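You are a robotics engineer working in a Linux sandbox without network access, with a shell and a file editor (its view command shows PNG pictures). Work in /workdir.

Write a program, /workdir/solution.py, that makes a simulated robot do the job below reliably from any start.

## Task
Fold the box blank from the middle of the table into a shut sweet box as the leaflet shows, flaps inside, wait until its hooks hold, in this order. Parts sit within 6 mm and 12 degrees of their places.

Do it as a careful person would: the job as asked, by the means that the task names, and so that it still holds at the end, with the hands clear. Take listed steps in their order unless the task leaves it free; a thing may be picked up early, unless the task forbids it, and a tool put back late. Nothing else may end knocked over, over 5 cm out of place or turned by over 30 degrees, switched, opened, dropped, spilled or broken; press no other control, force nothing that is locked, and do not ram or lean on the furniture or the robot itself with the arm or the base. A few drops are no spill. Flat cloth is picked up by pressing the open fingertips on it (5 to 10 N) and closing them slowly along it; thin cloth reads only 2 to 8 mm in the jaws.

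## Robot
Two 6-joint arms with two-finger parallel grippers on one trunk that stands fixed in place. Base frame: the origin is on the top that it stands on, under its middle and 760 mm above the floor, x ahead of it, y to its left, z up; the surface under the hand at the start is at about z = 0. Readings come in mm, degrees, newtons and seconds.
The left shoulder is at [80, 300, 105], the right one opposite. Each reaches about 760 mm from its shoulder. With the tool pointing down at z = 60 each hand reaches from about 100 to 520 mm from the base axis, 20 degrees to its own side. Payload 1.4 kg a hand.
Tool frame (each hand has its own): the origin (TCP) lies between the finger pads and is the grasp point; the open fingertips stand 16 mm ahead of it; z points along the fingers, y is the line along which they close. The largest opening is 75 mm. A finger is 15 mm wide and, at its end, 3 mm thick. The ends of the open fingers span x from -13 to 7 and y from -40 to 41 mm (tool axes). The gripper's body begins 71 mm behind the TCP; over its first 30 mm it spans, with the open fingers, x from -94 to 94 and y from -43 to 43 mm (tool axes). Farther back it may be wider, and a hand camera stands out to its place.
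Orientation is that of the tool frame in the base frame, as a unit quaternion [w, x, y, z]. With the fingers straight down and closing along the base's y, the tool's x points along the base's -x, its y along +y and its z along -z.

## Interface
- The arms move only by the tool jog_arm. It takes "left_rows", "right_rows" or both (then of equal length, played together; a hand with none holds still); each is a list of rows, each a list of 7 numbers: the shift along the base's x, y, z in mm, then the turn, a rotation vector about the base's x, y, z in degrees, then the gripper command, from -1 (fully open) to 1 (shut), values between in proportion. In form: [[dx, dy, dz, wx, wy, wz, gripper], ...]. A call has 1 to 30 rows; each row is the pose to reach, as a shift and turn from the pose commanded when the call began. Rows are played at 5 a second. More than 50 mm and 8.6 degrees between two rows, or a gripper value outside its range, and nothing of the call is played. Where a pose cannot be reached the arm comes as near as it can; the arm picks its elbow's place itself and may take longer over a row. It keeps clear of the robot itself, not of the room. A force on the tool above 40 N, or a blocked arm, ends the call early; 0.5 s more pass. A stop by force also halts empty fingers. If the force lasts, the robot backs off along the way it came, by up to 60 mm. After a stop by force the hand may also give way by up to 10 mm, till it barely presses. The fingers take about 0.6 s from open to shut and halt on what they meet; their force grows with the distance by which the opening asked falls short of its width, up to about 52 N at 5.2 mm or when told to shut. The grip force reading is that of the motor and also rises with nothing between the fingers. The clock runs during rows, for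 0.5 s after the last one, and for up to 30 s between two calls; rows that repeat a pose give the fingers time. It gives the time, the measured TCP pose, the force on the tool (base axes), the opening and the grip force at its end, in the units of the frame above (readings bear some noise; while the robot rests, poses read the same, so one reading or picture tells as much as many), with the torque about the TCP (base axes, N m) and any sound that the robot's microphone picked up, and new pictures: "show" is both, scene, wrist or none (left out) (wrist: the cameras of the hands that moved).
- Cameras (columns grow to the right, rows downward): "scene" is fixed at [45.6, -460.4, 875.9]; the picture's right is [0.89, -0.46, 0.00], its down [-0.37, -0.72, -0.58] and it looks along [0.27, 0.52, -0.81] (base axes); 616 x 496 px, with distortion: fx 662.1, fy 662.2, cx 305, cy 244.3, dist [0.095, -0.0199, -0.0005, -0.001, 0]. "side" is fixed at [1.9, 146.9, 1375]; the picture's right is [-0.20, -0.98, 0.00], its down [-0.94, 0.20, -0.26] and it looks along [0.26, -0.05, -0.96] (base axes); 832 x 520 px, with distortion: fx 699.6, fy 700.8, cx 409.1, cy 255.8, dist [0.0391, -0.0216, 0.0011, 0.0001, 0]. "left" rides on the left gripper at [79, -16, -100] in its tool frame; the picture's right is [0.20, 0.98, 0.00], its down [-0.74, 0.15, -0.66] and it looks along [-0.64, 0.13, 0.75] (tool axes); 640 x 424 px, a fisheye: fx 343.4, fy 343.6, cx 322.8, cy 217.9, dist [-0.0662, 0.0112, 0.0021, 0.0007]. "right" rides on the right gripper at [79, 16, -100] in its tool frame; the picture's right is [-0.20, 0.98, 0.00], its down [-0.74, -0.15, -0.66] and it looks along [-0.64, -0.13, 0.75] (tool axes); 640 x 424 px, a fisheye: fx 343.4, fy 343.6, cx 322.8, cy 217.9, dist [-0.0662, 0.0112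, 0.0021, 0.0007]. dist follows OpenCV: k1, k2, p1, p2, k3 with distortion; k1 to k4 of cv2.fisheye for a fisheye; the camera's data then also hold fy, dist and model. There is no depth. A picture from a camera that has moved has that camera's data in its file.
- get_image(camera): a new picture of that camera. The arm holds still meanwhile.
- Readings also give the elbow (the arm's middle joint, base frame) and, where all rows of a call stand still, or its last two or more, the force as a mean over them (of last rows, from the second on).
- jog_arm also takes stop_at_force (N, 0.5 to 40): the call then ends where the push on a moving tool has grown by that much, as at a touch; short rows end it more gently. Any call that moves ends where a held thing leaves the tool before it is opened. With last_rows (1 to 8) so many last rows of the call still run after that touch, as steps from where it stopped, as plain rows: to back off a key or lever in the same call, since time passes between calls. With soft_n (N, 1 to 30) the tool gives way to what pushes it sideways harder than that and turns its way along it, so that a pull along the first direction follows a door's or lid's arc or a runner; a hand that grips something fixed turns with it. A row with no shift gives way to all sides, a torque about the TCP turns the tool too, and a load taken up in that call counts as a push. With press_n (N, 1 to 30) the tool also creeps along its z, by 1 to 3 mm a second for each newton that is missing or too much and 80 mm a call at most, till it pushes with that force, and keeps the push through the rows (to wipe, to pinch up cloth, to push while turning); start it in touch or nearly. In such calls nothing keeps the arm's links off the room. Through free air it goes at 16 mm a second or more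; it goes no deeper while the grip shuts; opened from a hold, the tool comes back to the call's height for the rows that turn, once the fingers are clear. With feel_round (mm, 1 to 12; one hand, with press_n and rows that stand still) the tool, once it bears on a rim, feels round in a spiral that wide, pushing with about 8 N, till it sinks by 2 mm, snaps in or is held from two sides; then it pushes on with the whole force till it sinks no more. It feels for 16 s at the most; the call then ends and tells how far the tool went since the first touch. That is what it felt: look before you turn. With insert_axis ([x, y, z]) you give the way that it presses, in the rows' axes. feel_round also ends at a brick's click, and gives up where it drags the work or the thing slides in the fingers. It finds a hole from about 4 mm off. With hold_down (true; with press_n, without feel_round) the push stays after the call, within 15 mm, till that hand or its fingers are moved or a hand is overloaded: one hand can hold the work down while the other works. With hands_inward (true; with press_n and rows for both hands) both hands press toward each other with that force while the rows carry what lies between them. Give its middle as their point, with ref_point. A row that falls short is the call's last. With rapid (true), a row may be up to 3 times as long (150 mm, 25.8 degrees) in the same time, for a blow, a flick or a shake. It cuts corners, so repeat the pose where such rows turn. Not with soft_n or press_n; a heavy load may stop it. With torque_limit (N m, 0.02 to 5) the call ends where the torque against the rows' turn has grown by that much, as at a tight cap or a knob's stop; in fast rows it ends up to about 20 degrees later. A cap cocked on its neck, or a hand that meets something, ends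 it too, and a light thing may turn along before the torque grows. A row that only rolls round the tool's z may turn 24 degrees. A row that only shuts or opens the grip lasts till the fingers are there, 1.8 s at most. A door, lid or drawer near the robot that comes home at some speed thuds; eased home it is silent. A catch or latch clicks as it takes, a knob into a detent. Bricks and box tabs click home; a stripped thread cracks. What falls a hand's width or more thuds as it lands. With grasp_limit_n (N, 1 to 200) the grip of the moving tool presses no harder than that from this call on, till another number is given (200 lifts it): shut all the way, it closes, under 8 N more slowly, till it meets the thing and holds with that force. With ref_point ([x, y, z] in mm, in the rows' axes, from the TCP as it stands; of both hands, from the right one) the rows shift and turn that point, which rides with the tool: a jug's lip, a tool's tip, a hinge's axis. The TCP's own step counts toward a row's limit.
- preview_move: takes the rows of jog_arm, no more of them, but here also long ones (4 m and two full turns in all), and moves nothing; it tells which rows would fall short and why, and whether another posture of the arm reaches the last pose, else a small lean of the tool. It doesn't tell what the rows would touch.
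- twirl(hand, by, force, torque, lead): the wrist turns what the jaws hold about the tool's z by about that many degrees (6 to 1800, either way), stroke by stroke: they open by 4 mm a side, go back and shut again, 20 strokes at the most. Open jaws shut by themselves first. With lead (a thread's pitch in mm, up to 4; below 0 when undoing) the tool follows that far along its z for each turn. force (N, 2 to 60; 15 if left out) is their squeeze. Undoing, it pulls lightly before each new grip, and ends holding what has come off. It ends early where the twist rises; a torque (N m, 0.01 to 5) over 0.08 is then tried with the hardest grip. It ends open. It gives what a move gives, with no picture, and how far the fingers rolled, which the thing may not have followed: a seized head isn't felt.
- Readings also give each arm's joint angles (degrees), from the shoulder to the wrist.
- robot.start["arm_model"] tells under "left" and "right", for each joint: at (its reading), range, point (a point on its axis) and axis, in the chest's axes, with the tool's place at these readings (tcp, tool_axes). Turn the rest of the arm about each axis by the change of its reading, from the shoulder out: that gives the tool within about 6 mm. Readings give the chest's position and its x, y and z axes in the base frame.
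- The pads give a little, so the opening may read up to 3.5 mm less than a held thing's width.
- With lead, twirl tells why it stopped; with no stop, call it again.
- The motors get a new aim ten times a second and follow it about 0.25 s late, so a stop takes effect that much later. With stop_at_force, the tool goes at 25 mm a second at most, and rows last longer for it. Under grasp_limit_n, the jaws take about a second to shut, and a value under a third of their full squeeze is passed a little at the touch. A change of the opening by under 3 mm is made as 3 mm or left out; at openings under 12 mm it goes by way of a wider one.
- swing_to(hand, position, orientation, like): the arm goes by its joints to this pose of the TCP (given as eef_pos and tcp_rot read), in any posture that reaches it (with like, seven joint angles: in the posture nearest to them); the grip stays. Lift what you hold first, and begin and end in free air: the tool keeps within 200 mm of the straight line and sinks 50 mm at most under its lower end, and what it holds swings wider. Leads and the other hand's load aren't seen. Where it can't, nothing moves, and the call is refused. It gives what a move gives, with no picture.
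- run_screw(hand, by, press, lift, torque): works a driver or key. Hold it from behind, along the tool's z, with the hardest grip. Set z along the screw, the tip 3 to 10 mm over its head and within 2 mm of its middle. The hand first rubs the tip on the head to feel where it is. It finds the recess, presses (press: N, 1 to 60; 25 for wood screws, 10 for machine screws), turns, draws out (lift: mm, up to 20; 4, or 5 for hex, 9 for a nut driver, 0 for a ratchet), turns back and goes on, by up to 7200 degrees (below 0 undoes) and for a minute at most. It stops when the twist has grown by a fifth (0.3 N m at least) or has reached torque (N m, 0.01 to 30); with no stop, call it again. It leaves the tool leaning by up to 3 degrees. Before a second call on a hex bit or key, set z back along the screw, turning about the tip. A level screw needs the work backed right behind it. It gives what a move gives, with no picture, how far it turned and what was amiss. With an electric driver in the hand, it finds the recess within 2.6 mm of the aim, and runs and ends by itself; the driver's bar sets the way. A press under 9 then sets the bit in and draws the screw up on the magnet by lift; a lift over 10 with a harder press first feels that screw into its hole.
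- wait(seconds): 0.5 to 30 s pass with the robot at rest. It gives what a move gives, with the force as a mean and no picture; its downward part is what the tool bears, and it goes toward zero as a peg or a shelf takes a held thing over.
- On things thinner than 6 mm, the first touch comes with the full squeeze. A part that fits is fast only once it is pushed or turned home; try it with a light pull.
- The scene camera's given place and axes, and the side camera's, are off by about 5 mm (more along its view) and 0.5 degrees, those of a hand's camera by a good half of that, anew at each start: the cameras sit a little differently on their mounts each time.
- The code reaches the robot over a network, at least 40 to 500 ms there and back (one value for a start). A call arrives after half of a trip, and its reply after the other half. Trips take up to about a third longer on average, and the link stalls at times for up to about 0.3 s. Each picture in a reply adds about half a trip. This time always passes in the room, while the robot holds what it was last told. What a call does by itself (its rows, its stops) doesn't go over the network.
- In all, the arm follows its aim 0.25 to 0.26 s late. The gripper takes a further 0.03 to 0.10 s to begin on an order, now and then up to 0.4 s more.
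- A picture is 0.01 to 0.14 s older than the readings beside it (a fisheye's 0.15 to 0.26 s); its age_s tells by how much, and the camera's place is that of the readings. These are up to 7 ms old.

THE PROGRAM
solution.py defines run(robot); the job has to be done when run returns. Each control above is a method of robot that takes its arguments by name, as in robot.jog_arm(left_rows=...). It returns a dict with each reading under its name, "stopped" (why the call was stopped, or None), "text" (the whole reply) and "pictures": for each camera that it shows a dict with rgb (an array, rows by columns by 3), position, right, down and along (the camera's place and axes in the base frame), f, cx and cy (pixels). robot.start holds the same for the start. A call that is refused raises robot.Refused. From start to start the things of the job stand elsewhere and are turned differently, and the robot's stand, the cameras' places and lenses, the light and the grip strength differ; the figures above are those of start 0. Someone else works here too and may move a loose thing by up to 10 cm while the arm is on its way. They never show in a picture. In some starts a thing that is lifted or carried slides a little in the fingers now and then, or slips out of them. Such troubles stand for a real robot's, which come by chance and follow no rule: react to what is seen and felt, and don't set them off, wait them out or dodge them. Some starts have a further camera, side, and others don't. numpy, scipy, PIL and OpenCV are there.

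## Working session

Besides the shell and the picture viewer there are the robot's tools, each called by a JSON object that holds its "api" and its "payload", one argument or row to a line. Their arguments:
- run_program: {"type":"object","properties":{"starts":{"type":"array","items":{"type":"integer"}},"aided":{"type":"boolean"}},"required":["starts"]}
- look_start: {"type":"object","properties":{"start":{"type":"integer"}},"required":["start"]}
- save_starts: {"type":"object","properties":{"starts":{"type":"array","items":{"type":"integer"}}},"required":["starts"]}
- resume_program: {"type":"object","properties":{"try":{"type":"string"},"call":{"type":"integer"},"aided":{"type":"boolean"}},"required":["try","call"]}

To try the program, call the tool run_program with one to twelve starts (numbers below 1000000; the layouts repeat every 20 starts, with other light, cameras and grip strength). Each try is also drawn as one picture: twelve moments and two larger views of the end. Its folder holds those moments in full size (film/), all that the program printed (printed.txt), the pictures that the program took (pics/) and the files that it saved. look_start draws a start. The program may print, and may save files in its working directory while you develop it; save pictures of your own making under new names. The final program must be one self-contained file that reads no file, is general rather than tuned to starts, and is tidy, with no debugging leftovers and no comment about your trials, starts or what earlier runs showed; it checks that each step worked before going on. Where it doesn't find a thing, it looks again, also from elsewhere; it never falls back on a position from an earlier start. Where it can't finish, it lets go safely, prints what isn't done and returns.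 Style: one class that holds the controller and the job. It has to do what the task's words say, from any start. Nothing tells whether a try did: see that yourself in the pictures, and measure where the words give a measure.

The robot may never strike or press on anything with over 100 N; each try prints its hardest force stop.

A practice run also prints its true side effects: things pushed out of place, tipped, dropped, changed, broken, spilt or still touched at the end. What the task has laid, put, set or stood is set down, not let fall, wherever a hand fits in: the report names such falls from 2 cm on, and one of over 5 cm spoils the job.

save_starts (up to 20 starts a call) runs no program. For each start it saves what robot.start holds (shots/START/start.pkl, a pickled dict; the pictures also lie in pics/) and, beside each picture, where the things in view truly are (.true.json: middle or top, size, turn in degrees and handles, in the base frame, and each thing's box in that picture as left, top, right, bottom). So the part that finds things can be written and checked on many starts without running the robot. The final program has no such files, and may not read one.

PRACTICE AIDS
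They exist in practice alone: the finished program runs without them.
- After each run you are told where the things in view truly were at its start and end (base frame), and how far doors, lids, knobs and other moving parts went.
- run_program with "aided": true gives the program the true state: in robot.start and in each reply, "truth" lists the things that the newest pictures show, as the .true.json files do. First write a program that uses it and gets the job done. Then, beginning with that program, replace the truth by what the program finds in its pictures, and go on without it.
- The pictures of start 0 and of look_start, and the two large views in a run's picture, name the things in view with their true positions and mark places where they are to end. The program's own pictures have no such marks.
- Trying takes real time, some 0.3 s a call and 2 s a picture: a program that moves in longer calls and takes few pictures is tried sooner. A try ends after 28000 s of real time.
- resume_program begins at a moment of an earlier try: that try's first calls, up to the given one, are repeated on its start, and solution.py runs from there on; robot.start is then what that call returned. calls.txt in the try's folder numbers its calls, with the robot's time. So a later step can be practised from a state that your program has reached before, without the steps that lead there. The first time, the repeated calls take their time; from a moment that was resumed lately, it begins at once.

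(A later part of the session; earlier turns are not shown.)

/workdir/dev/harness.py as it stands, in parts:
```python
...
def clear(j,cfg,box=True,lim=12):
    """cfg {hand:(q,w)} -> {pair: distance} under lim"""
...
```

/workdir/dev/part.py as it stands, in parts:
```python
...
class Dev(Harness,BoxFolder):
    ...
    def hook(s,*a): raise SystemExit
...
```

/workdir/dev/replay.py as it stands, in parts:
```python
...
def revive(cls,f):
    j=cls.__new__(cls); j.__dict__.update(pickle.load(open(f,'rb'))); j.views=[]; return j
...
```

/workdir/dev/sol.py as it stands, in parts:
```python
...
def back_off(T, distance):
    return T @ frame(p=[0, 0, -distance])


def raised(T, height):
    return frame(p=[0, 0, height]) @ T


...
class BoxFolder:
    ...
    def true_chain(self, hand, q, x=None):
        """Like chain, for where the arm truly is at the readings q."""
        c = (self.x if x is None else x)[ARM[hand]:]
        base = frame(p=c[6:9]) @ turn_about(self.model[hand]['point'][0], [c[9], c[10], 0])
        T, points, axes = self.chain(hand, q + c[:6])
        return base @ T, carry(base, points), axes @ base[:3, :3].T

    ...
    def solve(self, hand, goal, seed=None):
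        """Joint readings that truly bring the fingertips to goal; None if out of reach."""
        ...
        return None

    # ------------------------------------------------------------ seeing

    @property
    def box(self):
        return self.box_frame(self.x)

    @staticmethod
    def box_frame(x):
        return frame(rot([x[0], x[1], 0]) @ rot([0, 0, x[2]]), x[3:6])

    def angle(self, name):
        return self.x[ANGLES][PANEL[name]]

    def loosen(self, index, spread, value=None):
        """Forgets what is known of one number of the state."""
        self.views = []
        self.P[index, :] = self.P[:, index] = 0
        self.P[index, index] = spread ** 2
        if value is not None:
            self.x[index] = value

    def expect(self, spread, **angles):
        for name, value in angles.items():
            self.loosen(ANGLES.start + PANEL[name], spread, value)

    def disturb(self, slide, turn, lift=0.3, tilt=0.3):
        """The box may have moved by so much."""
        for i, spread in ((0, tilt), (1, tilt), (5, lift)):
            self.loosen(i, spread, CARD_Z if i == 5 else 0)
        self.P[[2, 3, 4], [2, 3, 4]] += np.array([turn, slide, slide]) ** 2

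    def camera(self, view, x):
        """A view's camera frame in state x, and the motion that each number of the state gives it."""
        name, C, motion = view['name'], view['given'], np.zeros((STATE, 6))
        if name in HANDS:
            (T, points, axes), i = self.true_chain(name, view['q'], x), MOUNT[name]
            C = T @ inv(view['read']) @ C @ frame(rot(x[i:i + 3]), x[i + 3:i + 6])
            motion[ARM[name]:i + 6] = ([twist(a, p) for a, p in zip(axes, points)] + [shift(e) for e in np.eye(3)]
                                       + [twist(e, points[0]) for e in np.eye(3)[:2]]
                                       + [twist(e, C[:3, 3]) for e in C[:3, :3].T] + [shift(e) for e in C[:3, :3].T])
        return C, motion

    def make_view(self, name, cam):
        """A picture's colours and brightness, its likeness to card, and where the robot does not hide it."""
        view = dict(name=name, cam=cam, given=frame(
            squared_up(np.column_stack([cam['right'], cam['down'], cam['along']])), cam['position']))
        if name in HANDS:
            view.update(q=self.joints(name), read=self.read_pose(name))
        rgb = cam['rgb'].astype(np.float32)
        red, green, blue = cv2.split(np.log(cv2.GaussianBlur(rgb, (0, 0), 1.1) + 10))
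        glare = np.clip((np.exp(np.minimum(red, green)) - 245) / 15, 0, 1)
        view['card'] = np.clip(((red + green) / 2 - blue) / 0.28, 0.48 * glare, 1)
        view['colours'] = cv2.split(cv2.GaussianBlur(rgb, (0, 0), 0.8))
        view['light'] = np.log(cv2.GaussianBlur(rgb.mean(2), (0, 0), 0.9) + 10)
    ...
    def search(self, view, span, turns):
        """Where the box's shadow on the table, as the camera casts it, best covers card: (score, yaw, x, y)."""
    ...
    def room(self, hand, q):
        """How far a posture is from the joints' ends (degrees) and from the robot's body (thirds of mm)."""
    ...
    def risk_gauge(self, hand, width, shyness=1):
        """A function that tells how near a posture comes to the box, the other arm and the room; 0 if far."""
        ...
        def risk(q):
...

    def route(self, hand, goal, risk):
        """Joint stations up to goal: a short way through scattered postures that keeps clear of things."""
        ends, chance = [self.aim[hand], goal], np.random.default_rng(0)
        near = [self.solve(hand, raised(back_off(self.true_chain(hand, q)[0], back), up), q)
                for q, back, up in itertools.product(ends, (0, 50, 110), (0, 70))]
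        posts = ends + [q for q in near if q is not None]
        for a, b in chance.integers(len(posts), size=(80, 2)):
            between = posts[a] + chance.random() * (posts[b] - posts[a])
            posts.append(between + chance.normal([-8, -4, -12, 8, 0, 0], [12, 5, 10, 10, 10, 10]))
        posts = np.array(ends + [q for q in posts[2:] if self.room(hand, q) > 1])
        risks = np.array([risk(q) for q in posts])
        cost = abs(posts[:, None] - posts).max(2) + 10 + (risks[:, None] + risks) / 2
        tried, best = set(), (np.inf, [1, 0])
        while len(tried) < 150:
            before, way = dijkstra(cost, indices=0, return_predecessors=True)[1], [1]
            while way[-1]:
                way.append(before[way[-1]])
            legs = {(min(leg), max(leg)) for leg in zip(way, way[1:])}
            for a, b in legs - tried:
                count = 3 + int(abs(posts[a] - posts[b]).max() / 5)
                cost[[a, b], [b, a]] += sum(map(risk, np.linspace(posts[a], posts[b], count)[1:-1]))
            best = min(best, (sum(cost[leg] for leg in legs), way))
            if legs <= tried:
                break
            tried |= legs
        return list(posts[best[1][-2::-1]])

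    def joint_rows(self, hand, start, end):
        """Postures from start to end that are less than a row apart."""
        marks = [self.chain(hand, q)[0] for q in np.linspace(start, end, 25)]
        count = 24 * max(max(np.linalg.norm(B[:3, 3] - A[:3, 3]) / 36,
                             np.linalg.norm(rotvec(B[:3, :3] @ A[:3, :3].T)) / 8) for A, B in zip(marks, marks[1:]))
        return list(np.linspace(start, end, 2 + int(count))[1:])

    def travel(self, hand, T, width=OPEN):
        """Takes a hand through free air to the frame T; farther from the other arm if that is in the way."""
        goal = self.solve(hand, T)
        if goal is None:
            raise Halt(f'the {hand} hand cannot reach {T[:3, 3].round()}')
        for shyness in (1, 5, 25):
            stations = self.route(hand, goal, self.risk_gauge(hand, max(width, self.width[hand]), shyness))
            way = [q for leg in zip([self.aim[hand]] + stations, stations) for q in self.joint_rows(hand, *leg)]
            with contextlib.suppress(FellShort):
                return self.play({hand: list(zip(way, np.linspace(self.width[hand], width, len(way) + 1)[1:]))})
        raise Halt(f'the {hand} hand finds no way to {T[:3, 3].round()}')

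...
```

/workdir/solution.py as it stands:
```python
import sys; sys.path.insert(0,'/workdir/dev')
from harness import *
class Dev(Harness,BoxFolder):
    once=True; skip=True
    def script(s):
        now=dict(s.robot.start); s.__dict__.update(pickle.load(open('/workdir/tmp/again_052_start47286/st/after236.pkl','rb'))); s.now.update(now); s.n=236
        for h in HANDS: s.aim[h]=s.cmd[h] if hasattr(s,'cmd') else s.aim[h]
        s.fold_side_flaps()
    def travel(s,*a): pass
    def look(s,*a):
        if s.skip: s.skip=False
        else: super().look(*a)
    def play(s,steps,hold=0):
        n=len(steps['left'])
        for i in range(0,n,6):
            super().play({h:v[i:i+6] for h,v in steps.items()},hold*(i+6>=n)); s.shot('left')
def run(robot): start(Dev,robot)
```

```bash
cd /workdir; cp solution.py tmp/probe1.py; cp dev/sol.py solution.py; cut -c1-300 runs/054_start47286/full.txt; ls runs/054_start47286/ov; python - <<'E'
import glob,cv2,numpy as np
fs=sorted(glob.glob('runs/054_start47286/ov/*_left.jpg'))[:6]
ims=[cv2.imread(f) for f in fs]
ims=[(255*(i/255)**.7).astype(np.uint8)[:300,:512] for i in ims]
cv2.imwrite('tmp/m.png',np.vstack([np.hstack(ims[:3]),np.hstack(ims[3:6])]))
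E
```

```text
== #237 t=464 _run_code:88/fold_side_flaps:1140 253 -13 1 y-89 t0 sideR=28 sideL=15 cornerR=64 cornerL=55 bhookR=89 bhookL=89 endR=90 endL=90 fhookR=89 lid=-11 tuck=50 fhookL=89 back=90 front=90
      | l at [-148.5   77.6  116. ] err [-0.9 -1.5 -1.8] [-0.2  0.2  0.2] F [-3.3 -1.3 -2.5] w 27.7 | r at [144.1  68.8 117.6] err [ 0.1 -1.3 -1.4] [-0.1 -0.3  0.2] F [ 1.7 -0.9 -0.1] w 27.0
== #239 t=466 _run_code:88/fold_side_flaps:1141 255 -17 1 y-87 t0 sideR=49 sideL=26
      | l at [-136.1   69.5  117.4] err [-0.9  0.9 -1.5] [-0.2  0.1  0.3] F [ 1.   1.3 -0. ] w 27.7 | r at [130.7  63.4 119.7] err [0.  0.5 0. ] [-0. -0.  0.] F [ 1.2  1.2 -2.4] w 27.0
== #241 t=468 _run_code:88/fold_side_flaps:1141 254 -24 1 y-87 t0 sideR=84 cornerR=84 sideL=52 tuck=47
      | l at [-119.8   54.9  119.6] err [-1.7  1.  -0.5] [0.2 0.1 0.3] F [-2.8 -0.1 -1.2] w 27.7 | r at [116.7  53.5 120.8] err [1.  0.5 0.6] [-0.1  0.2 -0.1] F [ 1.9  0.9 -0. ] w 27.0
    > heard: thud, thud
== #243 t=471 _run_code:88/fold_side_flaps:1141 259 -26 1 y-85 t0 sideL=78 sideR=113 cornerR=115 cornerL=79
      | l at [-101.1   52.7  118.5] err [-2.1 -0.3 -0.6] [-0.2  0.2  0.4] F [ 0.8 -0.2  0.3] w 27.7 | r at [100.9  53.  119.2] err [ 2.  -0.1  0. ] [-0.2 -0.2 -0.5] F [-2.   0.9  1.7] w 27.0
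    > heard: thud, thud
== #245 t=473 _run_code:88/fold_side_flaps:1144 257 -34 1 y-82 t0 sideL=63 sideR=77 cornerR=79 cornerL=66 lid=-0
      | l at [-99.7  28.7 107.3] err [-1.3  0.3 -1.1] [-0.3 -0.1  0.1] F [0.4 1.6 0.8] w 27.7 | r at [ 98.8  29.2 108.8] err [0.5 0.8 0.3] [-0.1 -0.4  0.1] F [-0.7  1.8  1.8] w 27.0
== #247 t=475 _run_code:88/fold_side_flaps:1144 251 -34 1 y-80 t0 sideL=60 sideR=83 cornerR=84 cornerL=63 lid=13
      | l at [-98.8   6.9  90.1] err [-0.4 -0.4 -1.3] [ 0.1  0.4 -0.1] F [-1.6  0.8  0.7] w 27.7 | r at [98.   8.1 90.7] err [-0.3  0.8 -0.8] [-0.1 -0.3  0.2] F [-0.3  1.3  1.9] w 27.0
== #249 t=477 _run_code:88/fold_side_flaps:1144 247 -40 1 y-77 t0 sideL=54 sideR=60 cornerR=65 cornerL=58
      | l at [-98.9  -6.   66.4] err [-0.5 -0.2 -1.3] [-0.1  0.1  0.2] F [-1.2  1.1  2. ] w 27.7 | r at [98.3 -6.1 67.1] err [-0.1 -0.2 -0.7] [-0.  -0.2  0.4] F [ 1.4 -0.   2. ] w 27.0
== #251 t=479 _run_code:88/fold_side_flaps:1146 247 -40 1 y-77 t0 sideL=40
      | l at [-134.7   -3.5   87.4] err [-0.7  0.6 -0.6] [ 0.1 -0.1  0.2] F [ 0.2 -1.8 -2.7] w 27.7 | r at [132.8  -3.5  87.8] err [-1.1  0.6 -0.3] [-0.1  0.2 -0.1] F [-1.7 -1.9  1.6] w 27.0
== #253 t=480 _run_code:88/fold_side_flaps:1146 247 -40 1 y-77 t0 
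      | l at [-146.7   -2.3   97.7] err [-0.9  1.  -0.5] [-0.1  0.   0.3] F [ 2.1 -1.1 -3.7] w 27.7 | r at [146.1  -2.3  97.5] err [ 0.5  1.  -0.8] [ 0.1  0.1 -0.4] F [-1.   0.5 -2.3] w 27.0
#257 look ('left', 'right') share 0.23 pose [  0.1   0.  -88.2 269.2 -14.2   1.2] true [247.0, -40.0, 1.0] front=90(90) back=90(90) lid=17(14) tuck=48(46) endR=91(90) fhookR=90(89) bhookR=90(89) sideR=92(60) cornerR=90(65) endL=90(90) fhookL=90(89) bhookL=90(88) sideL=93(40) cornerL=91(58) 1.2s
== #257   seen 0.23 _run_code:88/fold_side_flaps:1151 cornerR=90(65) sideR=92(60) sideL=93(40) cornerL=91(58)
== HALT the box is not seen where it should be
== END sideR=60 sideL=40 cornerR=65 cornerL=58 bhookR=89 bhookL=88 endR=90 endL=90 fhookR=89 lid=14 tuck=46 fhookL=89 back=90 front=90
238_left.jpg
240_left.jpg
242_left.jpg
244_left.jpg
246_left.jpg
248_left.jpg
250_left.jpg
252_left.jpg
254_left.jpg
257_0left.jpg
257_1right.jpg
```

View /workdir/tmp/m.png

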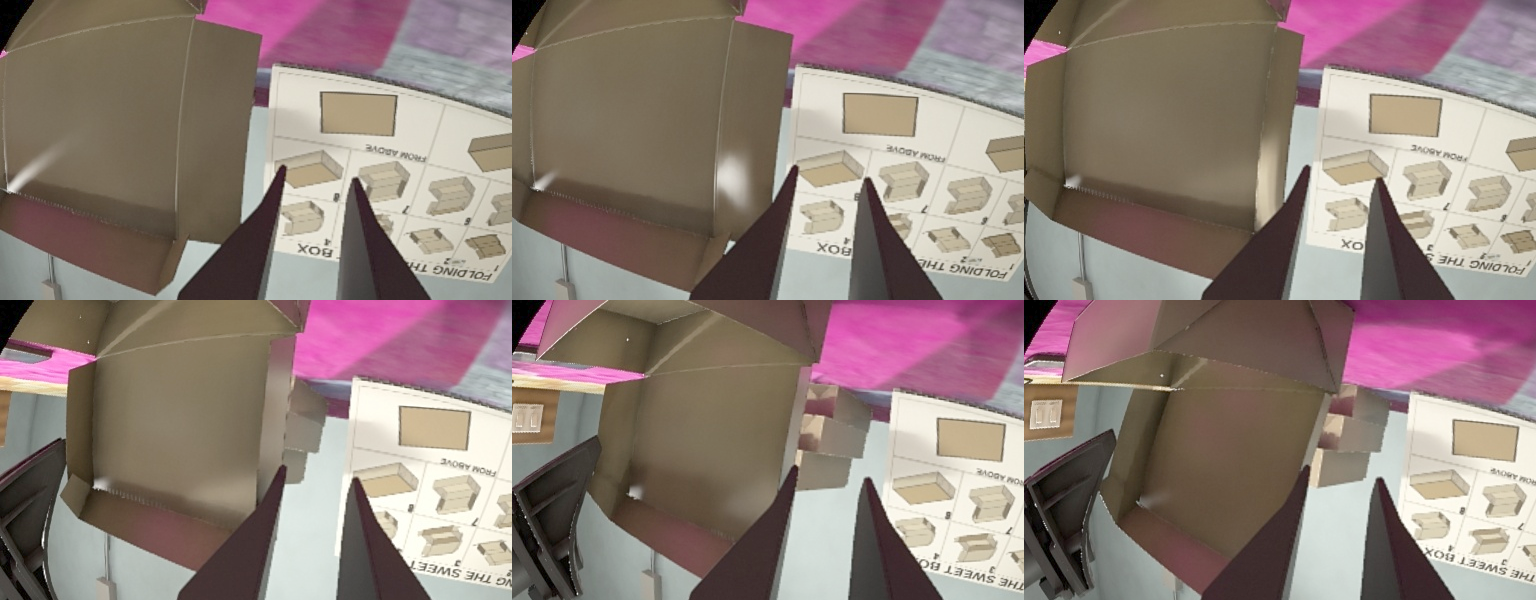

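```bash
cd /workdir
grep -E '^#|HALT' tmp/again_052_start47286/full.txt | sed -n '8,26p' | sed -E 's/ true None//; s/(f|b)hook[RL]=(8[89]|90) //g; s/end[RL]=(89|9[01]) //g' | cut -c1-200; python - <<'E'
import glob,re
for d in sorted(glob.glob('runs/0[4-5]*_start*')):
    try: L=[l.rstrip() for l in open(d+'/full.txt')]
    except: continue
    if int(d[5:8])<44: continue
    out=[]
    for i,l in enumerate(L):
        if l.startswith('==') and 'fold_corner_tab' in l and 'travel' not in l and 'seen' not in l and 'PLAN' not in l:
            m=re.search(r' (\d+) (-?\d+) (\d+) y(-?\d+) t(\d+)',l)
            if m: out.append('%s,%s,%s'%(m[1],m[2],m[4])+(' t'+m[5] if int(m[5])>1 else ''))
    if out: print(d[5:],' '.join(o for o,p in zip(out,[0]+out) if o!=p)[:150])
E
```

```text
#59 look ('right',) share 0.85 pose [ -0.4  -0.  -90.4 267.2 -20.1   1.7] front=65 back=-1 lid=1 tuck=32 endR=41 fhookR=10 bhookR=24 sideR=33 cornerR=16 endL=92 fhookL=19 bhookL=60 sideL=30 cornerL=42
#67 look ('right',) share 0.95 pose [ -0.1   0.2 -89.9 268.9 -20.    1.5] front=53? back=-1 lid=1 tuck=32 endR=40? fhookR=3? bhookR=23 sideR=33 cornerR=16 endL=92 fhookL=19 bhookL=60 sideL=30 cornerL=
#81 look ('left',) share 0.86 pose [ -0.7  -0.8 -90.5 268.1 -17.6   1.5] front=56 back=90 lid=-6 tuck=32 endR=38 fhookR=3? bhookR=2 sideR=20? cornerR=16 endL=88 fhookL=19 bhookL=44 sideL=30 cornerL=42
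#86 look ('left',) share 0.86 pose [ -0.5  -0.7 -91.5 267.7 -15.5   1.4] front=55 back=90 lid=-6 tuck=32 endR=38 fhookR=3? bhookR=2 sideR=19 cornerR=16 endL=88 fhookL=19 bhookL=95 sideL=30 cornerL=41 
#90 look ('left', 'right') share 0.82 pose [ -0.4  -0.6 -91.9 268.1 -12.3   0.8] front=55 back=90 lid=-7 tuck=32 endR=38 fhookR=3? bhookR=2 sideR=20 cornerR=16 fhookL=19 sideL=30 cornerL=42 2.1s
#95 look ('left', 'right') share 0.83 pose [ -0.1  -0.5 -92.  267.7 -10.3   0.9] front=54 back=90 lid=-7 tuck=32 endR=38 fhookR=1 bhookR=2 sideR=21 cornerR=16 fhookL=18 sideL=30 cornerL=41 2.2s
#100 look ('left',) share 0.75 pose [  0.    0.2 -92.3 268.8  -9.6   1.4] front=90 back=90 lid=-7 tuck=32 endR=38 fhookR=1 bhookR=2 sideR=21 cornerR=16 fhookL=18 sideL=30 cornerL=41 0.2s
#106 look ('left',) share 0.88 pose [ -0.3  -0.  -92.7 270.6  -9.8   1.3] front=90 back=90 lid=-7 tuck=32 endR=38 fhookR=1 bhookR=2 sideR=21 cornerR=16 fhookL=86 sideL=30 cornerL=41 0.5s
#111 look ('left',) share 0.90 pose [ -0.1   0.2 -92.7 270.3  -9.4   1.3] front=90 back=90 lid=-6 tuck=32 endR=38 fhookR=1 bhookR=2 sideR=21 cornerR=16 fhookL=86 sideL=30 cornerL=41 0.5s
#117 look ('left', 'right') share 0.75 pose [  0.3  -0.3 -92.7 269.7 -10.3   0.9] front=90 back=90 lid=-7 tuck=32 endR=38 fhookR=1 bhookR=2 sideR=21 cornerR=16 sideL=30 cornerL=41 0.2s
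#122 look ('right',) share 0.76 pose [  0.4  -0.  -92.2 270.3 -10.1   0.9] front=90 back=90 lid=-7 tuck=32 endR=38 fhookR=-0 bhookR=2 sideR=21 cornerR=16 sideL=30 cornerL=41 0.2s
#129 look ('right',) share 0.77 pose [ -0.3   0.2 -92.4 270.7 -10.1   1. ] front=91 back=90 lid=-6 tuck=32 fhookR=58? bhookR=2 sideR=21 cornerR=16 sideL=30 cornerL=41 0.5s
#134 look ('right',) share 0.88 pose [ -0.3   0.3 -92.2 269.8  -9.9   1.1] front=91 back=90 lid=-6 tuck=32 fhookR=85 bhookR=2 sideR=21 cornerR=16 sideL=30 cornerL=41 0.9s
#137 look ('right',) share 0.76 pose [ -0.1   0.3 -92.2 270.4 -11.3   1.3] front=91 back=90 lid=-6 tuck=32 bhookR=2 sideR=21 cornerR=16 sideL=30 cornerL=41 0.5s
#143 look ('right',) share 0.68 pose [ -0.1   0.3 -91.8 271.7 -10.8   0.8] front=91 back=90 lid=-6 tuck=32 bhookR=47 sideR=21 cornerR=16 sideL=30 cornerL=41 1.0s
#148 look ('right',) share 0.65 pose [ -0.1   0.4 -91.9 271.9 -11.1   1.2] front=91 back=90 lid=-6 tuck=32 bhookR=88? sideR=21 cornerR=16 sideL=30 cornerL=41 0.4s
#153 look ('right',) share 0.64 pose [ -0.1   0.3 -92.2 272.9 -12.3   1.2] front=91 back=90 lid=-6 tuck=15 sideR=21 cornerR=33 sideL=30 cornerL=41 0.7s
== #153 HALT step 3: the right hand cannot reach [ 297. -116.  221.]
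#175 look ('left', 'right', 'left', 'right') share 0.83 pose [  0.1   0.1 -77.8 244.2 -31.8   1.1] front=91 back=90 lid=-11 tuck=28 sideR=43 cornerR=56 sideL=26 cornerL=39 7.0s
044_start108 277,-9,-91 281,-9,-91 283,-10,-91 286,-15,-90 285,-13,-90 285,-13,-91
044_start114 268,-13,-92 271,-12,-92 273,-15,-92 274,-16,-91 276,-14,-91 275,-14,-91
044_start213 276,-21,-95 277,-20,-95 280,-16,-96 278,-20,-95 278,-19,-95 277,-20,-95
044_start218 275,-11,-93 278,-12,-93 280,-12,-93 282,-13,-93 283,-13,-93
044_start219 268,-4,-91 272,-6,-91 273,-2,-91 275,-4,-91 276,-5,-91
044_start301 280,-11,-91 282,-9,-91 284,-10,-91 284,-13,-90 285,-12,-91
044_start306 261,-14,-90 t4 281,-27,-97 258,-15,-89 258,-17,-89 261,-19,-89 262,-21,-88 t2 261,-18,-89
044_start315 261,-10,-92 263,-11,-92 267,-8,-93 268,-13,-92 268,-12,-92
045_start402 285,-19,-89 285,-19,-90 288,-27,-87 287,-23,-87 288,-23,-87 287,-24,-87 290,-21,-88 288,-24,-87 289,-24,-87
045_start403 284,-12,-90 287,-13,-90 289,-19,-89 288,-15,-90 288,-16,-89 287,-14,-90 285,-16,-89 t2 285,-16,-89 287,-18,-90 285,-22,-88 282,-16,-90 t2 282,-16,-90 
045_start407 276,-10,-93 277,-11,-93 278,-14,-92 278,-13,-92 271,-23,-86 264,-18,-92 t6 270,-26,-86 270,-25,-86 269,-15,-89 269,-13,-90 270,-16,-89 268,-13,-90 266
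045_start408 281,-11,-91 280,-14,-90 277,-13,-91 t2 277,-13,-91 277,-12,-92 277,-11,-91 277,-12,-92
045_start411 265,0,-90 266,0,-90 266,-6,-87 264,-1,-90 t2 264,-1,-90 264,-6,-88 261,-1,-89 261,-1,-90 260,-1,-89 258,-1,-89
045_start416 276,-11,-89 277,-11,-89 277,-15,-87 277,-13,-88 276,-15,-88 277,-10,-88 276,-14,-88
046_start502 276,-14,-94 276,-15,-94 275,-17,-93 273,-17,-93 274,-16,-93 277,-14,-94 276,-16,-93
046_start505 266,-17,-92 266,-24,-89 266,-23,-89 265,-25,-88 263,-26,-87 262,-26,-87 262,-26,-88 263,-25,-88 263,-24,-88 262,-27,-87 263,-27,-87
046_start509 277,-12,-89 278,-13,-88 280,-19,-87 280,-15,-88 268,-13,-90 267,-14,-90 267,-12,-91 265,-14,-91
046_start511 267,-7,-91 269,-7,-91 271,-11,-90 271,-8,-91 270,-8,-91 270,-8,-90 268,-9,-91
046_start514 265,-11,-92 264,-10,-92 265,-14,-90 264,-12,-91 265,-11,-92 264,-13,-91
046_start517 289,-1,-91 289,-2,-91 289,-4,-89 287,-3,-91 287,-2,-91 288,-1,-91 291,4,-92 291,2,-92
053_start47286 258,-10,-93 254,-13,-90 252,-16,-92 t2 254,-13,-91 257,-12,-92 256,-13,-90
053_start61930 274,-11,-90 274,-11,-91 275,-14,-89 275,-13,-90 275,-13,-89 275,-15,-88 274,-11,-91 272,-13,-89 272,-14,-89
```

```bash
cd /workdir; python - <<'E'
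import glob,re,collections
tab=collections.defaultdict(list)
for d in sorted(glob.glob('runs/0[4-5]*_start*')):
    try: L=[l.rstrip() for l in open(d+'/full.txt')]
    except: continue
    if int(d[5:8]) not in (44,45,46,53): continue
    for l in L:
        m=re.match(r'== #(\d+)\s+seen ([\d.]+) (\S+) ?(.*)',l)
        if m:
            k=re.sub(r':\d+|_run_code/|f/','',m[3]); tab[k].append((float(m[2]),d[5:].replace('_start',':'),m[1],m[4]))
for k,v in tab.items():
    s=sorted(x[0] for x in v); print('##',k,len(v),'min',s[:3],'med',s[len(s)//2])
    bad=[(x[1],x[2],' '.join(t for t in x[3].split() if abs(float(re.search(r'=(-?\d+)',t)[1])-float(re.search(r'\((-?\d+)',t)[1]))>=9)) for x in v]
    bad=[b for b in bad if b[2]]
    print('   ',len(bad),'; '.join(' '.join(b) for b in bad)[:620])
E
```

```text
## find/recognise 58 min [0.04, 0.07, 0.58] med 0.82
    11 044:306 12 tuck=75(34) cornerR=3(16) cornerL=7(42); 045:402 83 bhookL=51(60); 045:403 309 sideR=75(89) sideL=77(88); 045:407 211 cornerR=36(63) tuck=7(24); 045:407 230 cornerR=45(63) tuck=13(24); 045:408 316 sideR=74(89); 045:411 250 cornerL=48(39); 046:502 12 front=43(52) cornerR=28(16) back=96(-1) tuck=46(34) fhookL=42(20); 046:502 306 tuck=20(94); 046:511 294 cornerL=67(89) sideL=76(88) sideR=75(88); 046:517 238 sideL=78(89) sideR=79(89) cornerL=77(89) cornerR=72(89) tuck=72(85)
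## carry_along/take 54 min [0.57, 0.57, 0.64] med 0.92
    1 044:306 16 cornerR=-4(16)
## bring_home/carry_along 54 min [0.56, 0.62, 0.63] med 0.91
    1 046:505 36 fhookL=17(8)
## _run_code/bring_home 32 min [0.71, 0.75, 0.76] med 0.86
    2 044:306 46 cornerL=7(42) cornerR=-6(16); 046:505 46 fhookL=17(8)
## raise_walls/take 53 min [0.71, 0.74, 0.75] med 0.83
    4 044:306 51 cornerR=-6(16) cornerL=7(42) tuck=76(33); 044:306 59 cornerL=7(42) tuck=76(32) cornerR=-6(16); 046:505 51 fhookL=17(8); 046:505 59 fhookL=17(8)
## raise_back/take 24 min [0.8, 0.86, 0.91] med 0.94
    2 044:306 67 cornerR=-7(16) tuck=77(32); 046:505 67 fhookL=17(8)
## raise_walls/hook 44 min [0.78, 0.81, 0.81] med 0.86
    2 044:306 81 cornerR=-6(16) cornerL=7(41) tuck=77(30); 044:306 86 cornerR=-6(16) cornerL=7(41) tuck=77(30)
## _run_code/raise_walls 10 min [0.77, 0.8, 0.81] med 0.85
    1 044:306 90 cornerR=-6(16) cornerL=7(41) tuck=76(30)
## hook_end/take 50 min [0.53, 0.54, 0.55] med 0.75
    3 044:306 94 cornerL=7(41) cornerR=-6(16) tuck=76(30); 044:306 115 cornerL=7(40) cornerR=-6(15) tuck=76(28); 045:416 166 tuck=37(28)
## hook_left_end/hook_end 14 min [0.7, 0.7, 0.7] med 0.74
    1 044:306 99 cornerL=7(41) cornerR=-6(16) tuck=76(30)
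## hook_end/hook 138 min [0.64, 0.7, 0.71] med 0.85
    11 044:213 141 bhookR=80(89); 044:306 105 cornerL=7(41) tuck=76(29) cornerR=-6(15); 044:306 110 cornerL=7(40) tuck=76(29) cornerR=-6(15); 044:306 127 cornerR=-6(15) cornerL=7(40) tuck=76(28); 044:306 132 cornerR=-6(15) cornerL=7(40) tuck=76(27); 044:306 141 cornerR=-6(15) tuck=76(26) cornerL=7(40); 044:306 146 cornerR=-6(15) tuck=76(26) cornerL=7(40); 045:416 178 tuck=37(28); 046:511 106 fhookL=58(89); 053:47286 143 cornerR=16(39); 053:47286 148 cornerR=16(39)
## hook_right_end/hook_end 17 min [0.73, 0.74, 0.75] med 0.77
    2 044:306 120 cornerR=-6(15) cornerL=7(40) tuck=76(28); 045:416 171 tuck=37(28)
## hook_end/wipe_back_tab 22 min [0.7, 0.71, 0.74] med 0.78
    1 044:306 135 cornerR=-6(15) cornerL=7(40) tuck=76(27)
## fold_corner_tabs/take 26 min [0.65, 0.7, 0.71] med 0.76
    1 044:306 152 cornerL=7(40) cornerR=-6(15) tuck=76(26)
## _run_code/fold_corner_tabs 9 min [0.28, 0.72, 0.75] med 0.78
    1 044:306 161 cornerR=56(13) tuck=75(43)
## fold_tuck_flap/take 24 min [0.65, 0.68, 0.68] med 0.72
    0 
## _run_code/fold_tuck_flap 10 min [0.7, 0.72, 0.72] med 0.75
    0 
## _run_code/fold_side_flaps 20 min [0.63, 0.64, 0.64] med 0.75
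    0 
## lower_lid/measure_lid 20 min [0.76, 0.78, 0.78] med 0.82
    0 
## tuck_in/measure_lid 18 min [0.72, 0.72, 0.73] med 0.81
    1 045:416 344 tuck=103(94)
## _run_code/shut_lid 10 min [0.7, 0.72, 0.72] med 0.74
    10 044:108 221 sideR=80(89); 044:114 221 sideL=79(89) sideR=79(89) tuck=69(85); 044:213 221 sideR=79(89) tuck=69(86); 044:218 221 sideR=80(89) sideL=79(89) tuck=105(84); 044:219 221 sideR=79(89) sideL=79(89); 044:301 221 sideL=79(89) sideR=79(89) tuck=67(85); 044:306 277 sideL=80(89) sideR=80(89); 044:315 221 sideR=80(89) sideL=79(89) tuck=70(85); 053:47286 231 sideR=80(89) sideL=75(89) tuck=70(85); 053:61930 231 sideL=77(89) tuck=100(85)
## f/raise_walls 12 min [0.8, 0.81, 0.81] med 0.83
    0 
## f/fold_corner_tabs 15 min [0.34, 0.76, 0.79] med 0.8
    0 
## f/fold_tuck_flap 12 min [0.68, 0.73, 0.73] med 0.74
    0 
## f/fold_side_flaps 24 min [0.57, 0.63, 0.65] med 0.74
    0 
## f/shut_lid 12 min [0.58, 0.68, 0.69] med 0.76
    12 045:402 290 sideL=77(89) tuck=100(86); 045:403 324 sideL=78(89) tuck=101(85); 045:407 380 sideL=78(89) sideR=80(89) tuck=68(86); 045:408 331 sideL=80(89) sideR=79(89) tuck=67(85); 045:411 376 sideL=76(89); 045:416 359 sideL=80(89) sideR=80(89) tuck=68(86); 046:502 331 sideR=80(89) sideL=79(89); 046:505 340 sideL=77(89) tuck=100(84); 046:509 301 sideL=78(89) tuck=69(85); 046:511 309 sideL=80(89) sideR=80(89) cornerL=67(89); 046:514 291 sideR=80(89) sideL=78(89) tuck=68(84); 046:517 253 sideL=78(89) sideR=78(89) cornerL=77(89) cornerR=73(89) tuck=68(85)
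## f/hook_end 14 min [0.58, 0.64, 0.72] med 0.78
    0 
## fold_corner_tab/take 19 min [0.72, 0.74, 0.74] med 0.78
    1 053:47286 153 cornerR=30(39)
## f/fold_corner_tab 12 min [0.78, 0.79, 0.8] med 0.81
    0 
## _run_code/hook_end 4 min [0.7, 0.74, 0.78] med 0.78
    0 
## _run_code/fold_corner_tab 4 min [0.79, 0.79, 0.84] med 0.84
    0 
```

View /workdir/tmp/again_052_start47286/ov/153_0right.jpg

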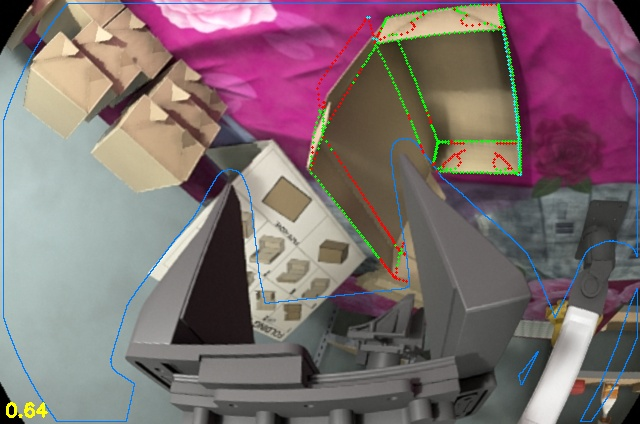

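```bash
cd /workdir; grep -E '^== #(13[0-9]|14[0-9]|15[0-9]) ' runs/053_start47286/full.txt | sed 's/_run_code:88\///' | cut -c1-170; python - <<'E'
import glob,re,collections
# unintended changes of lid parts while the tray is hooked
for d in sorted(glob.glob('runs/0[3-5]*_start*')):
    try: L=[l.rstrip() for l in open(d+'/full.txt')]
    except: continue
    if int(d[5:8]) not in (39,43,44,45,46,53): continue
    last={}
    for l in L:
        m=re.match(r'== #(\d+) t=\d+ (\S+) (.*)',l)
        if not m: continue
        for k,v in re.findall(r'(\w+)=(-?\d+)',m[3]):
            v=int(v)
            if k in('sideR','sideL','cornerR','cornerL','tuck','lid') and k in last and abs(v-last[k])>=6 and re.search('hook|wipe|travel|park',m[2]) and 'raise_back' not in m[2]: print(d[5:],m[1],m[2].replace('_run_code:88/',''),k,last[k],v)
            last[k]=v
E
```

```text
== #130 t=260 hook_end:1091/hook:1027 258 -9 1 y-93 t0 
== #131 t=263 hook_end:1091/hook:1028 258 -10 1 y-94 t0 fhookR=90
== #132 t=265 hook_end:1091/hook:1029 258 -10 1 y-94 t0 
== #134   seen 0.87 hook_end:1091/hook:1032 
== #135 t=272 wipe_back_tab:1068/travel:739 258 -10 1 y-94 t0 
== #137   seen 0.78 hook_end:1090/wipe_back_tab:1069 
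== #138 t=276 hook_end:1090/wipe_back_tab:1071 258 -10 1 y-94 t0 cornerL=40
== #139 t=280 hook_end:1090/wipe_back_tab:1072 258 -9 1 y-93 t0 bhookR=90
== #140 t=282 hook_end:1090/wipe_back_tab:1074 258 -9 1 y-93 t0 bhookR=46
== #141 t=288 hook:1024/travel:739 258 -9 1 y-93 t0 cornerR=40 lid=-9 tuck=25
== #143   seen 0.74 hook_end:1091/hook:1025 cornerR=16(39) tuck=32(25)
== #144 t=292 hook_end:1091/hook:1027 258 -9 1 y-93 t0 
== #145 t=295 hook_end:1091/hook:1028 258 -10 1 y-93 t1 bhookR=91 fhookR=88
== #146 t=298 hook_end:1091/hook:1029 258 -10 1 y-93 t1 
== #148   seen 0.76 hook_end:1091/hook:1032 cornerR=16(39) tuck=32(25)
== #149 t=302 hook_end:1092/let_go:813 258 -10 1 y-93 t0 
== #150 t=307 park:817/travel:739 258 -10 1 y-93 t0 
== #151 t=310 take:793/travel:739 258 -10 1 y-93 t0 
== #153   seen 0.74 fold_corner_tab:1103/take:794 cornerR=30(39)
== #154 t=314 fold_corner_tab:1103/take:795 258 -10 1 y-93 t0 
== #155 t=315 fold_corner_tab:1103/take:796 254 -13 1 y-90 t0 cornerR=33
== #156 t=319 fold_corner_tab:1104/swing:804 252 -16 3 y-92 t2 cornerR=117
== #157 t=322 fold_corner_tab:1105/swing:804 254 -13 2 y-91 t1 cornerR=63
== #158 t=324 fold_corner_tab:1106/let_go:813 254 -13 1 y-91 t0 cornerR=59
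045_start407 202 overlook:836/travel:734 cornerR 98 63
046_start505 233 overlook:838/travel:736 cornerR 101 64
053_start47286 141 hook:1024/travel:739 cornerR 16 40
```

```bash
cd /workdir; cat > tmp/rt.py <<'E'
import sys; sys.path.insert(0,'/workdir/dev')
from replay import *
class D(Harness,BoxFolder):
    dry=True
    def play(s,steps,hold=0):
        (h,way),=steps.items(); risk=s.risk_gauge(h,70); worst={}
        for i,(q,w) in enumerate(way):
            cfg={k:(q,w) if k==h else (s.aim[k],s.width[k]) for k in HANDS}
            c=clear(s,cfg,lim=22)
            for k,d in c.items(): worst[k]=min(worst.get(k,99),d)
            if V: print(i,q.round(),'risk %.0f'%risk(q),' '.join(f'{k}={d:.0f}' for k,d in sorted(c.items(),key=lambda x:x[1])[:4]))
        print(len(way),' '.join(f'{k}={d:.0f}' for k,d in sorted(worst.items(),key=lambda x:x[1])[:5]))
        raise SystemExit
V=len(sys.argv)>2
for d in sorted(glob.glob('runs/'+sys.argv[1])):
    L=[l for l in open(d+'/full.txt') if l.startswith('== #')]
    for a,b in zip(L,L[1:]):
        if 'wipe_back_tab' in a and 'hook:' in b and 'travel' in b:
            n=int(a.split()[1][1:]); j=revive(D,f'{d}/st/{n}.pkl'); print(d[5:],n,j.x[2:5],end=' ')
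            try: j.hook('right','bhookR')
            except SystemExit: pass
E
python tmp/rt.py 053_start47286 v; python tmp/rt.py '04[46]*'
```

```text
053_start47286 140 [-94.3 270.8 -11.7] 0 [  1.   8. 129.  43.  36.   8.] risk 115 l.f/front=-1 l.rack/front=5 l.f/endL=14 l.rack/endL=14
1 [  3.   6. 128.  46.  43.  13.] risk 60 l.f/front=-1 l.rack/front=5 l.f/endL=14 l.rack/endL=14
2 [  5.   4. 128.  49.  49.  18.] risk 60 l.f/front=-1 l.rack/front=5 l.f/endL=14 l.rack/endL=14
3 [  7.   3. 127.  52.  55.  22.] risk 49 l.f/front=-1 l.rack/front=5 l.f/endL=14 l.rack/endL=14
4 [ 10.   1. 126.  54.  61.  27.] risk 27 l.f/front=-1 l.rack/front=5 l.f/endL=14 l.rack/endL=14
5 [ 12.  -1. 125.  57.  67.  32.] risk 7 l.f/front=-1 l.rack/front=5 l.f/endL=14 l.rack/endL=14
6 [ 14.  -3. 124.  60.  74.  37.] risk 1 l.f/front=-1 l.rack/front=5 l.f/endL=14 l.rack/endL=14
7 [ 16.  -5. 124.  63.  80.  41.] risk 0 l.f/front=-1 l.rack/front=5 l.f/endL=14 l.rack/endL=14
8 [ 18.  -6. 123.  66.  86.  46.] risk 0 l.f/front=-1 l.rack/front=5 l.f/endL=14 l.rack/endL=14
9 [ 21.  -8. 122.  69.  92.  51.] risk 0 l.f/front=-1 l.rack/front=5 l.f/endL=14 l.rack/endL=14
10 [ 23. -10. 121.  72.  98.  56.] risk 0 l.f/front=-1 l.rack/front=5 l.f/endL=14 l.rack/endL=14
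11 [ 25. -12. 120.  75. 105.  60.] risk 0 l.f/front=-1 l.rack/front=5 l.f/endL=14 l.rack/endL=14
12 [ 27. -14. 120.  77. 111.  65.] risk 0 l.f/front=-1 l.rack/front=5 l.f/endL=14 l.rack/endL=14
13 [ 33. -14. 122.  73. 114.  65.] risk 0 l.f/front=-1 l.rack/front=5 l.f/endL=14 l.rack/endL=14
14 [ 38. -14. 124.  69. 118.  65.] risk 0 l.f/front=-1 l.rack/front=5 l.f/endL=14 l.rack/endL=14
15 [ 43. -15. 126.  65. 122.  65.] risk 7 l.f/front=-1 l.rack/front=5 l.f/endL=14 l.rack/endL=14
16 [ 49. -15. 128.  60. 125.  65.] risk 153 l.f/front=-1 r.f/cornerR=4 l.rack/front=5 r.rack/cornerR=5
17 [ 54. -15. 130.  56. 129.  64.] risk 83 l.f/front=-1 l.rack/front=5 r.f/cornerR=7 r.rack/cornerR=12
18 [ 60. -16. 132.  52. 133.  64.] risk 12 l.f/front=-1 l.rack/front=5 r.f/endR=13 l.f/endL=14
19 [ 65. -16. 134.  47. 136.  64.] risk 24 l.f/front=-1 l.rack/front=5 r.f/endR=10 l.f/endL=14
20 [ 70. -17. 136.  43. 140.  64.] risk 0 l.f/front=-1 l.rack/front=5 l.f/endL=14 l.rack/endL=14
21 l.f/front=-1 r.f/cornerR=4 l.rack/front=5 r.rack/cornerR=5 r.f/endR=10
044_start108 138 [-91.6 271.   -9.9] 19 l.f/front=-1 l.rack/front=5 r.f/cornerR=11 l.f/endL=14 l.rack/endL=14
044_start114 138 [-92.1 270.8 -12.6] 19 l.f/front=-2 l.rack/front=5 r.f/cornerR=11 l.f/endL=14 l.rack/endL=14
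044_start213 138 [-94.  276.  -15.5] 21 l.f/front=-4 l.rack/front=5 r.f/cornerR=11 l.f/endL=14 l.rack/endL=14
044_start218 138 [-93.  276.1 -10.9] 19 l.f/front=-2 l.rack/front=5 r.f/cornerR=10 l.f/endL=14 l.rack/endL=14
044_start219 138 [-91.4 272.5  -8.4] 19 l.f/front=-2 l.rack/front=5 r.f/cornerR=12 l.f/endL=14 l.rack/endL=14
044_start301 138 [-91.9 276.9 -12.7] 19 l.f/front=-2 l.rack/front=5 r.f/cornerR=11 l.f/endL=14 l.rack/endL=14
044_start306 138 [-90.9 272.9 -14.8] 19 l.f/front=-2 l.rack/front=5 l.f/endL=14 l.rack/endL=14 r.f/cornerR=14
044_start315 138 [-92.6 270.2 -14. ] 21 l.f/front=-0 l.rack/front=6 r.f/cornerR=11 l.f/endL=13 l.rack/endL=13
046_start502 150 [-93.6 264.3  -8.3] 19 l.f/front=-3 l.rack/front=5 r.f/cornerR=9 l.f/endL=14 l.rack/endL=14
046_start505 208 [-91.1 270.7 -10.2] 20 l.f/front=-1 l.rack/front=5 r.f/cornerR=13 l.f/endL=14 l.rack/endL=14
046_start509 140 [-88.1 277.2 -11. ] 19 l.f/front=-2 l.rack/front=4 r.f/endR=9 r.f/cornerR=12 l.f/endL=14
046_start511 179 [-90.2 275.   -8.8] 19 l.f/front=-1 l.rack/front=5 r.f/cornerR=13 r.f/sideR=15 l.f/floor=15
046_start514 200 [-91.5 268.9  -8.1] 19 l.f/front=-1 l.rack/front=5 r.f/cornerR=11 l.f/endL=15 l.rack/endL=15
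046_start517 140 [-90.6 270.9   0.5] 19 l.f/front=-3 l.rack/front=6 r.f/cornerR=10 l.f/endL=13 l.rack/endL=13
```

```bash
cd /workdir; cat > tmp/rt2.py <<'E'
"""re-plans the travels of logged runs; modelled clearances in the middle of the way"""
import sys; sys.path.insert(0,'/workdir/dev')
from replay import *
class D(Harness,BoxFolder):
    dry=True
    def play(s,steps,hold=0):
        s.took=time.time()-s.t0
        (h,way),=steps.items(); worst={}; C=[]
        qs=[s.aim[h]]+[q for q,_ in way]
        for i,(q,w) in enumerate([(s.aim[h],s.width[h])]+way):
            cfg={k:(q,w) if k==h else (s.aim[k],s.width[k]) for k in HANDS}
            C.append({k:d for k,d in clear(s,cfg,lim=25).items() if h[0]+'.' in k})
        def kind(k): return 'arm' if k.count('.')==2 else k.split('/')[1] if k.split('/')[1] not in PANELS else 'box'
        def mins(c):
            o={}
            for k,d in c.items(): o[kind(k)]=min(o.get(kind(k),(99,'')),(d,k))
            return o
        M=list(map(mins,C)); out=[]
        for g in {g for m in M for g in m}:
            d,k=min(m.get(g,(25,'')) for m in M); e=min(M[0].get(g,(25,))[0],M[-1].get(g,(25,))[0])
            if d<e-3 and d<(22 if g=='arm' else 14): out.append(f'{k}={d:.0f}')
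        s.result=len(way),out; raise SystemExit
tot=0;rows=0
for d in [d for p in sys.argv[1:] for d in sorted(glob.glob('runs/'+p))]:
    L=[l for l in open(d+'/full.txt') if l.startswith('== #')]; prev=0; print('--',d[5:])
    for l in L:
        n=int(l.split()[1][1:])
        if 'travel' in l and 'seen' not in l and 'HALT' not in l:
            j=revive(D,f'{d}/st/{prev}.pkl'); e=revive(D,f'{d}/st/{n}.pkl'); j.x=revive(D,f'{d}/st/{n-1}.pkl').x
            hs=[h for h in HANDS if abs(j.aim[h]-e.aim[h]).max()>.5]
            if len(hs)==1:
                h=hs[0]; j.t0=time.time()
                try: j.travel(h,j.true_chain(h,e.aim[h])[0],e.width[h])
                except SystemExit:
                    tot+=j.took; rows+=j.result[0]
                    if j.result[1]: print('  ',n,l.split()[3].split('/')[0],h[0],j.result[0],*j.result[1],f'{j.took:.1f}s')
                except Halt as x: print('  ',n,x)
        prev=n
print('plan time',round(tot),'rows',rows)
E
time python tmp/rt2.py '053*' 044_start108
```

```text
-- 053_start47286
   141 hook:1024 r 21 r.f/cornerR=4 1.5s
-- 053_start61930
   141 hook:1024 r 19 r.f/cornerR=12 1.4s
-- 044_start108
   139 hook:1015 r 19 r.f/cornerR=11 1.5s
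   149 take:787 r 13 l.rack/r.w5=21 0.2s
plan time 29 rows 1501
real	1m5.439s
user	1m5.064s
sys	0m0.134s
```

```bash
cd /workdir; python - <<'E'
s=open('dev/sol.py').read()
old=s[s.index("    def route(self, hand, goal, risk):"):s.index("    def joint_rows(self")]
new='''    @staticmethod
    def best_way(posts, risk):
        """A short way through these postures, from the first to the second, that keeps clear of things."""
        risks = np.array([risk(q) for q in posts])
        cost = abs(posts[:, None] - posts).max(2) + 10 + (risks[:, None] + risks) / 2
        tried, best = set(), (np.inf, [1, 0])
        while len(tried) < 150:
            before, way = dijkstra(cost, indices=0, return_predecessors=True)[1], [1]
            while way[-1]:
                way.append(before[way[-1]])
            legs = {(min(leg), max(leg)) for leg in zip(way, way[1:])}
            for a, b in legs - tried:
                count = 3 + int(abs(posts[a] - posts[b]).max() / 5)
                cost[[a, b], [b, a]] += sum(map(risk, np.linspace(posts[a], posts[b], count)[1:-1]))
            best = min(best, (sum(cost[leg] for leg in legs), way))
            if legs <= tried:
                break
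            tried |= legs
        return list(posts[best[1][::-1]])

    def route(self, hand, goal, risk):
        """Joint stations from here to goal, chosen among scattered postures and then bent away from things."""
        ends, chance = [self.aim[hand], goal], np.random.default_rng(0)
        near = [self.solve(hand, raised(back_off(self.true_chain(hand, q)[0], back), up), q)
                for q, back, up in itertools.product(ends, (0, 50, 110), (0, 70))]
        posts = ends + [q for q in near if q is not None]
        for a, b in chance.integers(len(posts), size=(80, 2)):
            between = posts[a] + chance.random() * (posts[b] - posts[a])
            posts.append(between + chance.normal([-8, -4, -12, 8, 0, 0], [12, 5, 10, 10, 10, 10]))
        way = self.best_way(np.array(ends + [q for q in posts[2:] if self.room(hand, q) > 1]), risk)
        for _ in range(2):
            along = np.vstack([np.linspace(*leg, 8)[1:-1] for leg in zip(way, way[1:])])
            excess = np.array([risk(q) for q in along]) - max(map(risk, ends))
            if excess.max() < 10:
                break
            posts = along[excess.argmax()] + chance.normal(0, 8, (50, 6))
            way = self.best_way(np.array(ends + way[1:-1] + [q for q in posts if self.room(hand, q) > 1]), risk)
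        return way

'''
s=s.replace(old,new).replace("zip([self.aim[hand]] + stations, stations)","zip(stations, stations[1:])")
open('dev/sol.py','w').write(s)
E
time python tmp/rt.py '0[45][463]*' | sed 's/l\.[a-z]*\/[a-zA-Z]*=-*[0-9]* *//g'
```

```text
043_start108 166 [-90.6 271.4  -9.2] 19 r.f/cornerR=12 
043_start114 167 [-93.4 269.3 -10.2] 19 r.f/cornerR=9 
043_start217 166 [-90.5 270.3  -5.8] 23 
043_start218 166 [-92.6 272.1  -9.8] 19 r.f/cornerR=10 
044_start108 138 [-91.6 271.   -9.9] 19 r.f/cornerR=11 
044_start114 138 [-92.1 270.8 -12.6] 19 r.f/cornerR=11 
044_start213 138 [-94.  276.  -15.5] 21 r.f/cornerR=11 
044_start218 138 [-93.  276.1 -10.9] 19 r.f/cornerR=10 
044_start219 138 [-91.4 272.5  -8.4] 19 r.f/cornerR=12 
044_start301 138 [-91.9 276.9 -12.7] 19 r.f/cornerR=11 
044_start306 138 [-90.9 272.9 -14.8] 19 r.f/cornerR=14
044_start315 138 [-92.6 270.2 -14. ] 21 r.f/cornerR=11 
046_start502 150 [-93.6 264.3  -8.3] 19 r.f/cornerR=9 
046_start505 208 [-91.1 270.7 -10.2] 20 r.f/cornerR=13 
046_start509 140 [-88.1 277.2 -11. ] 19 r.f/endR=9 r.f/cornerR=12 
046_start511 179 [-90.2 275.   -8.8] 19 r.f/cornerR=13 r.f/sideR=15 
046_start514 200 [-91.5 268.9  -8.1] 19 r.f/cornerR=11 
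046_start517 140 [-90.6 270.9   0.5] 19 r.f/cornerR=10 
053_start47286 140 [-94.3 270.8 -11.7] 21 r.f/cornerR=4 r.rack/cornerR=5 r.f/endR=10
053_start61930 140 [-89.6 274.6  -8. ] 19 r.f/cornerR=12 
real	0m36.352s
user	0m36.371s
sys	0m0.092s
```

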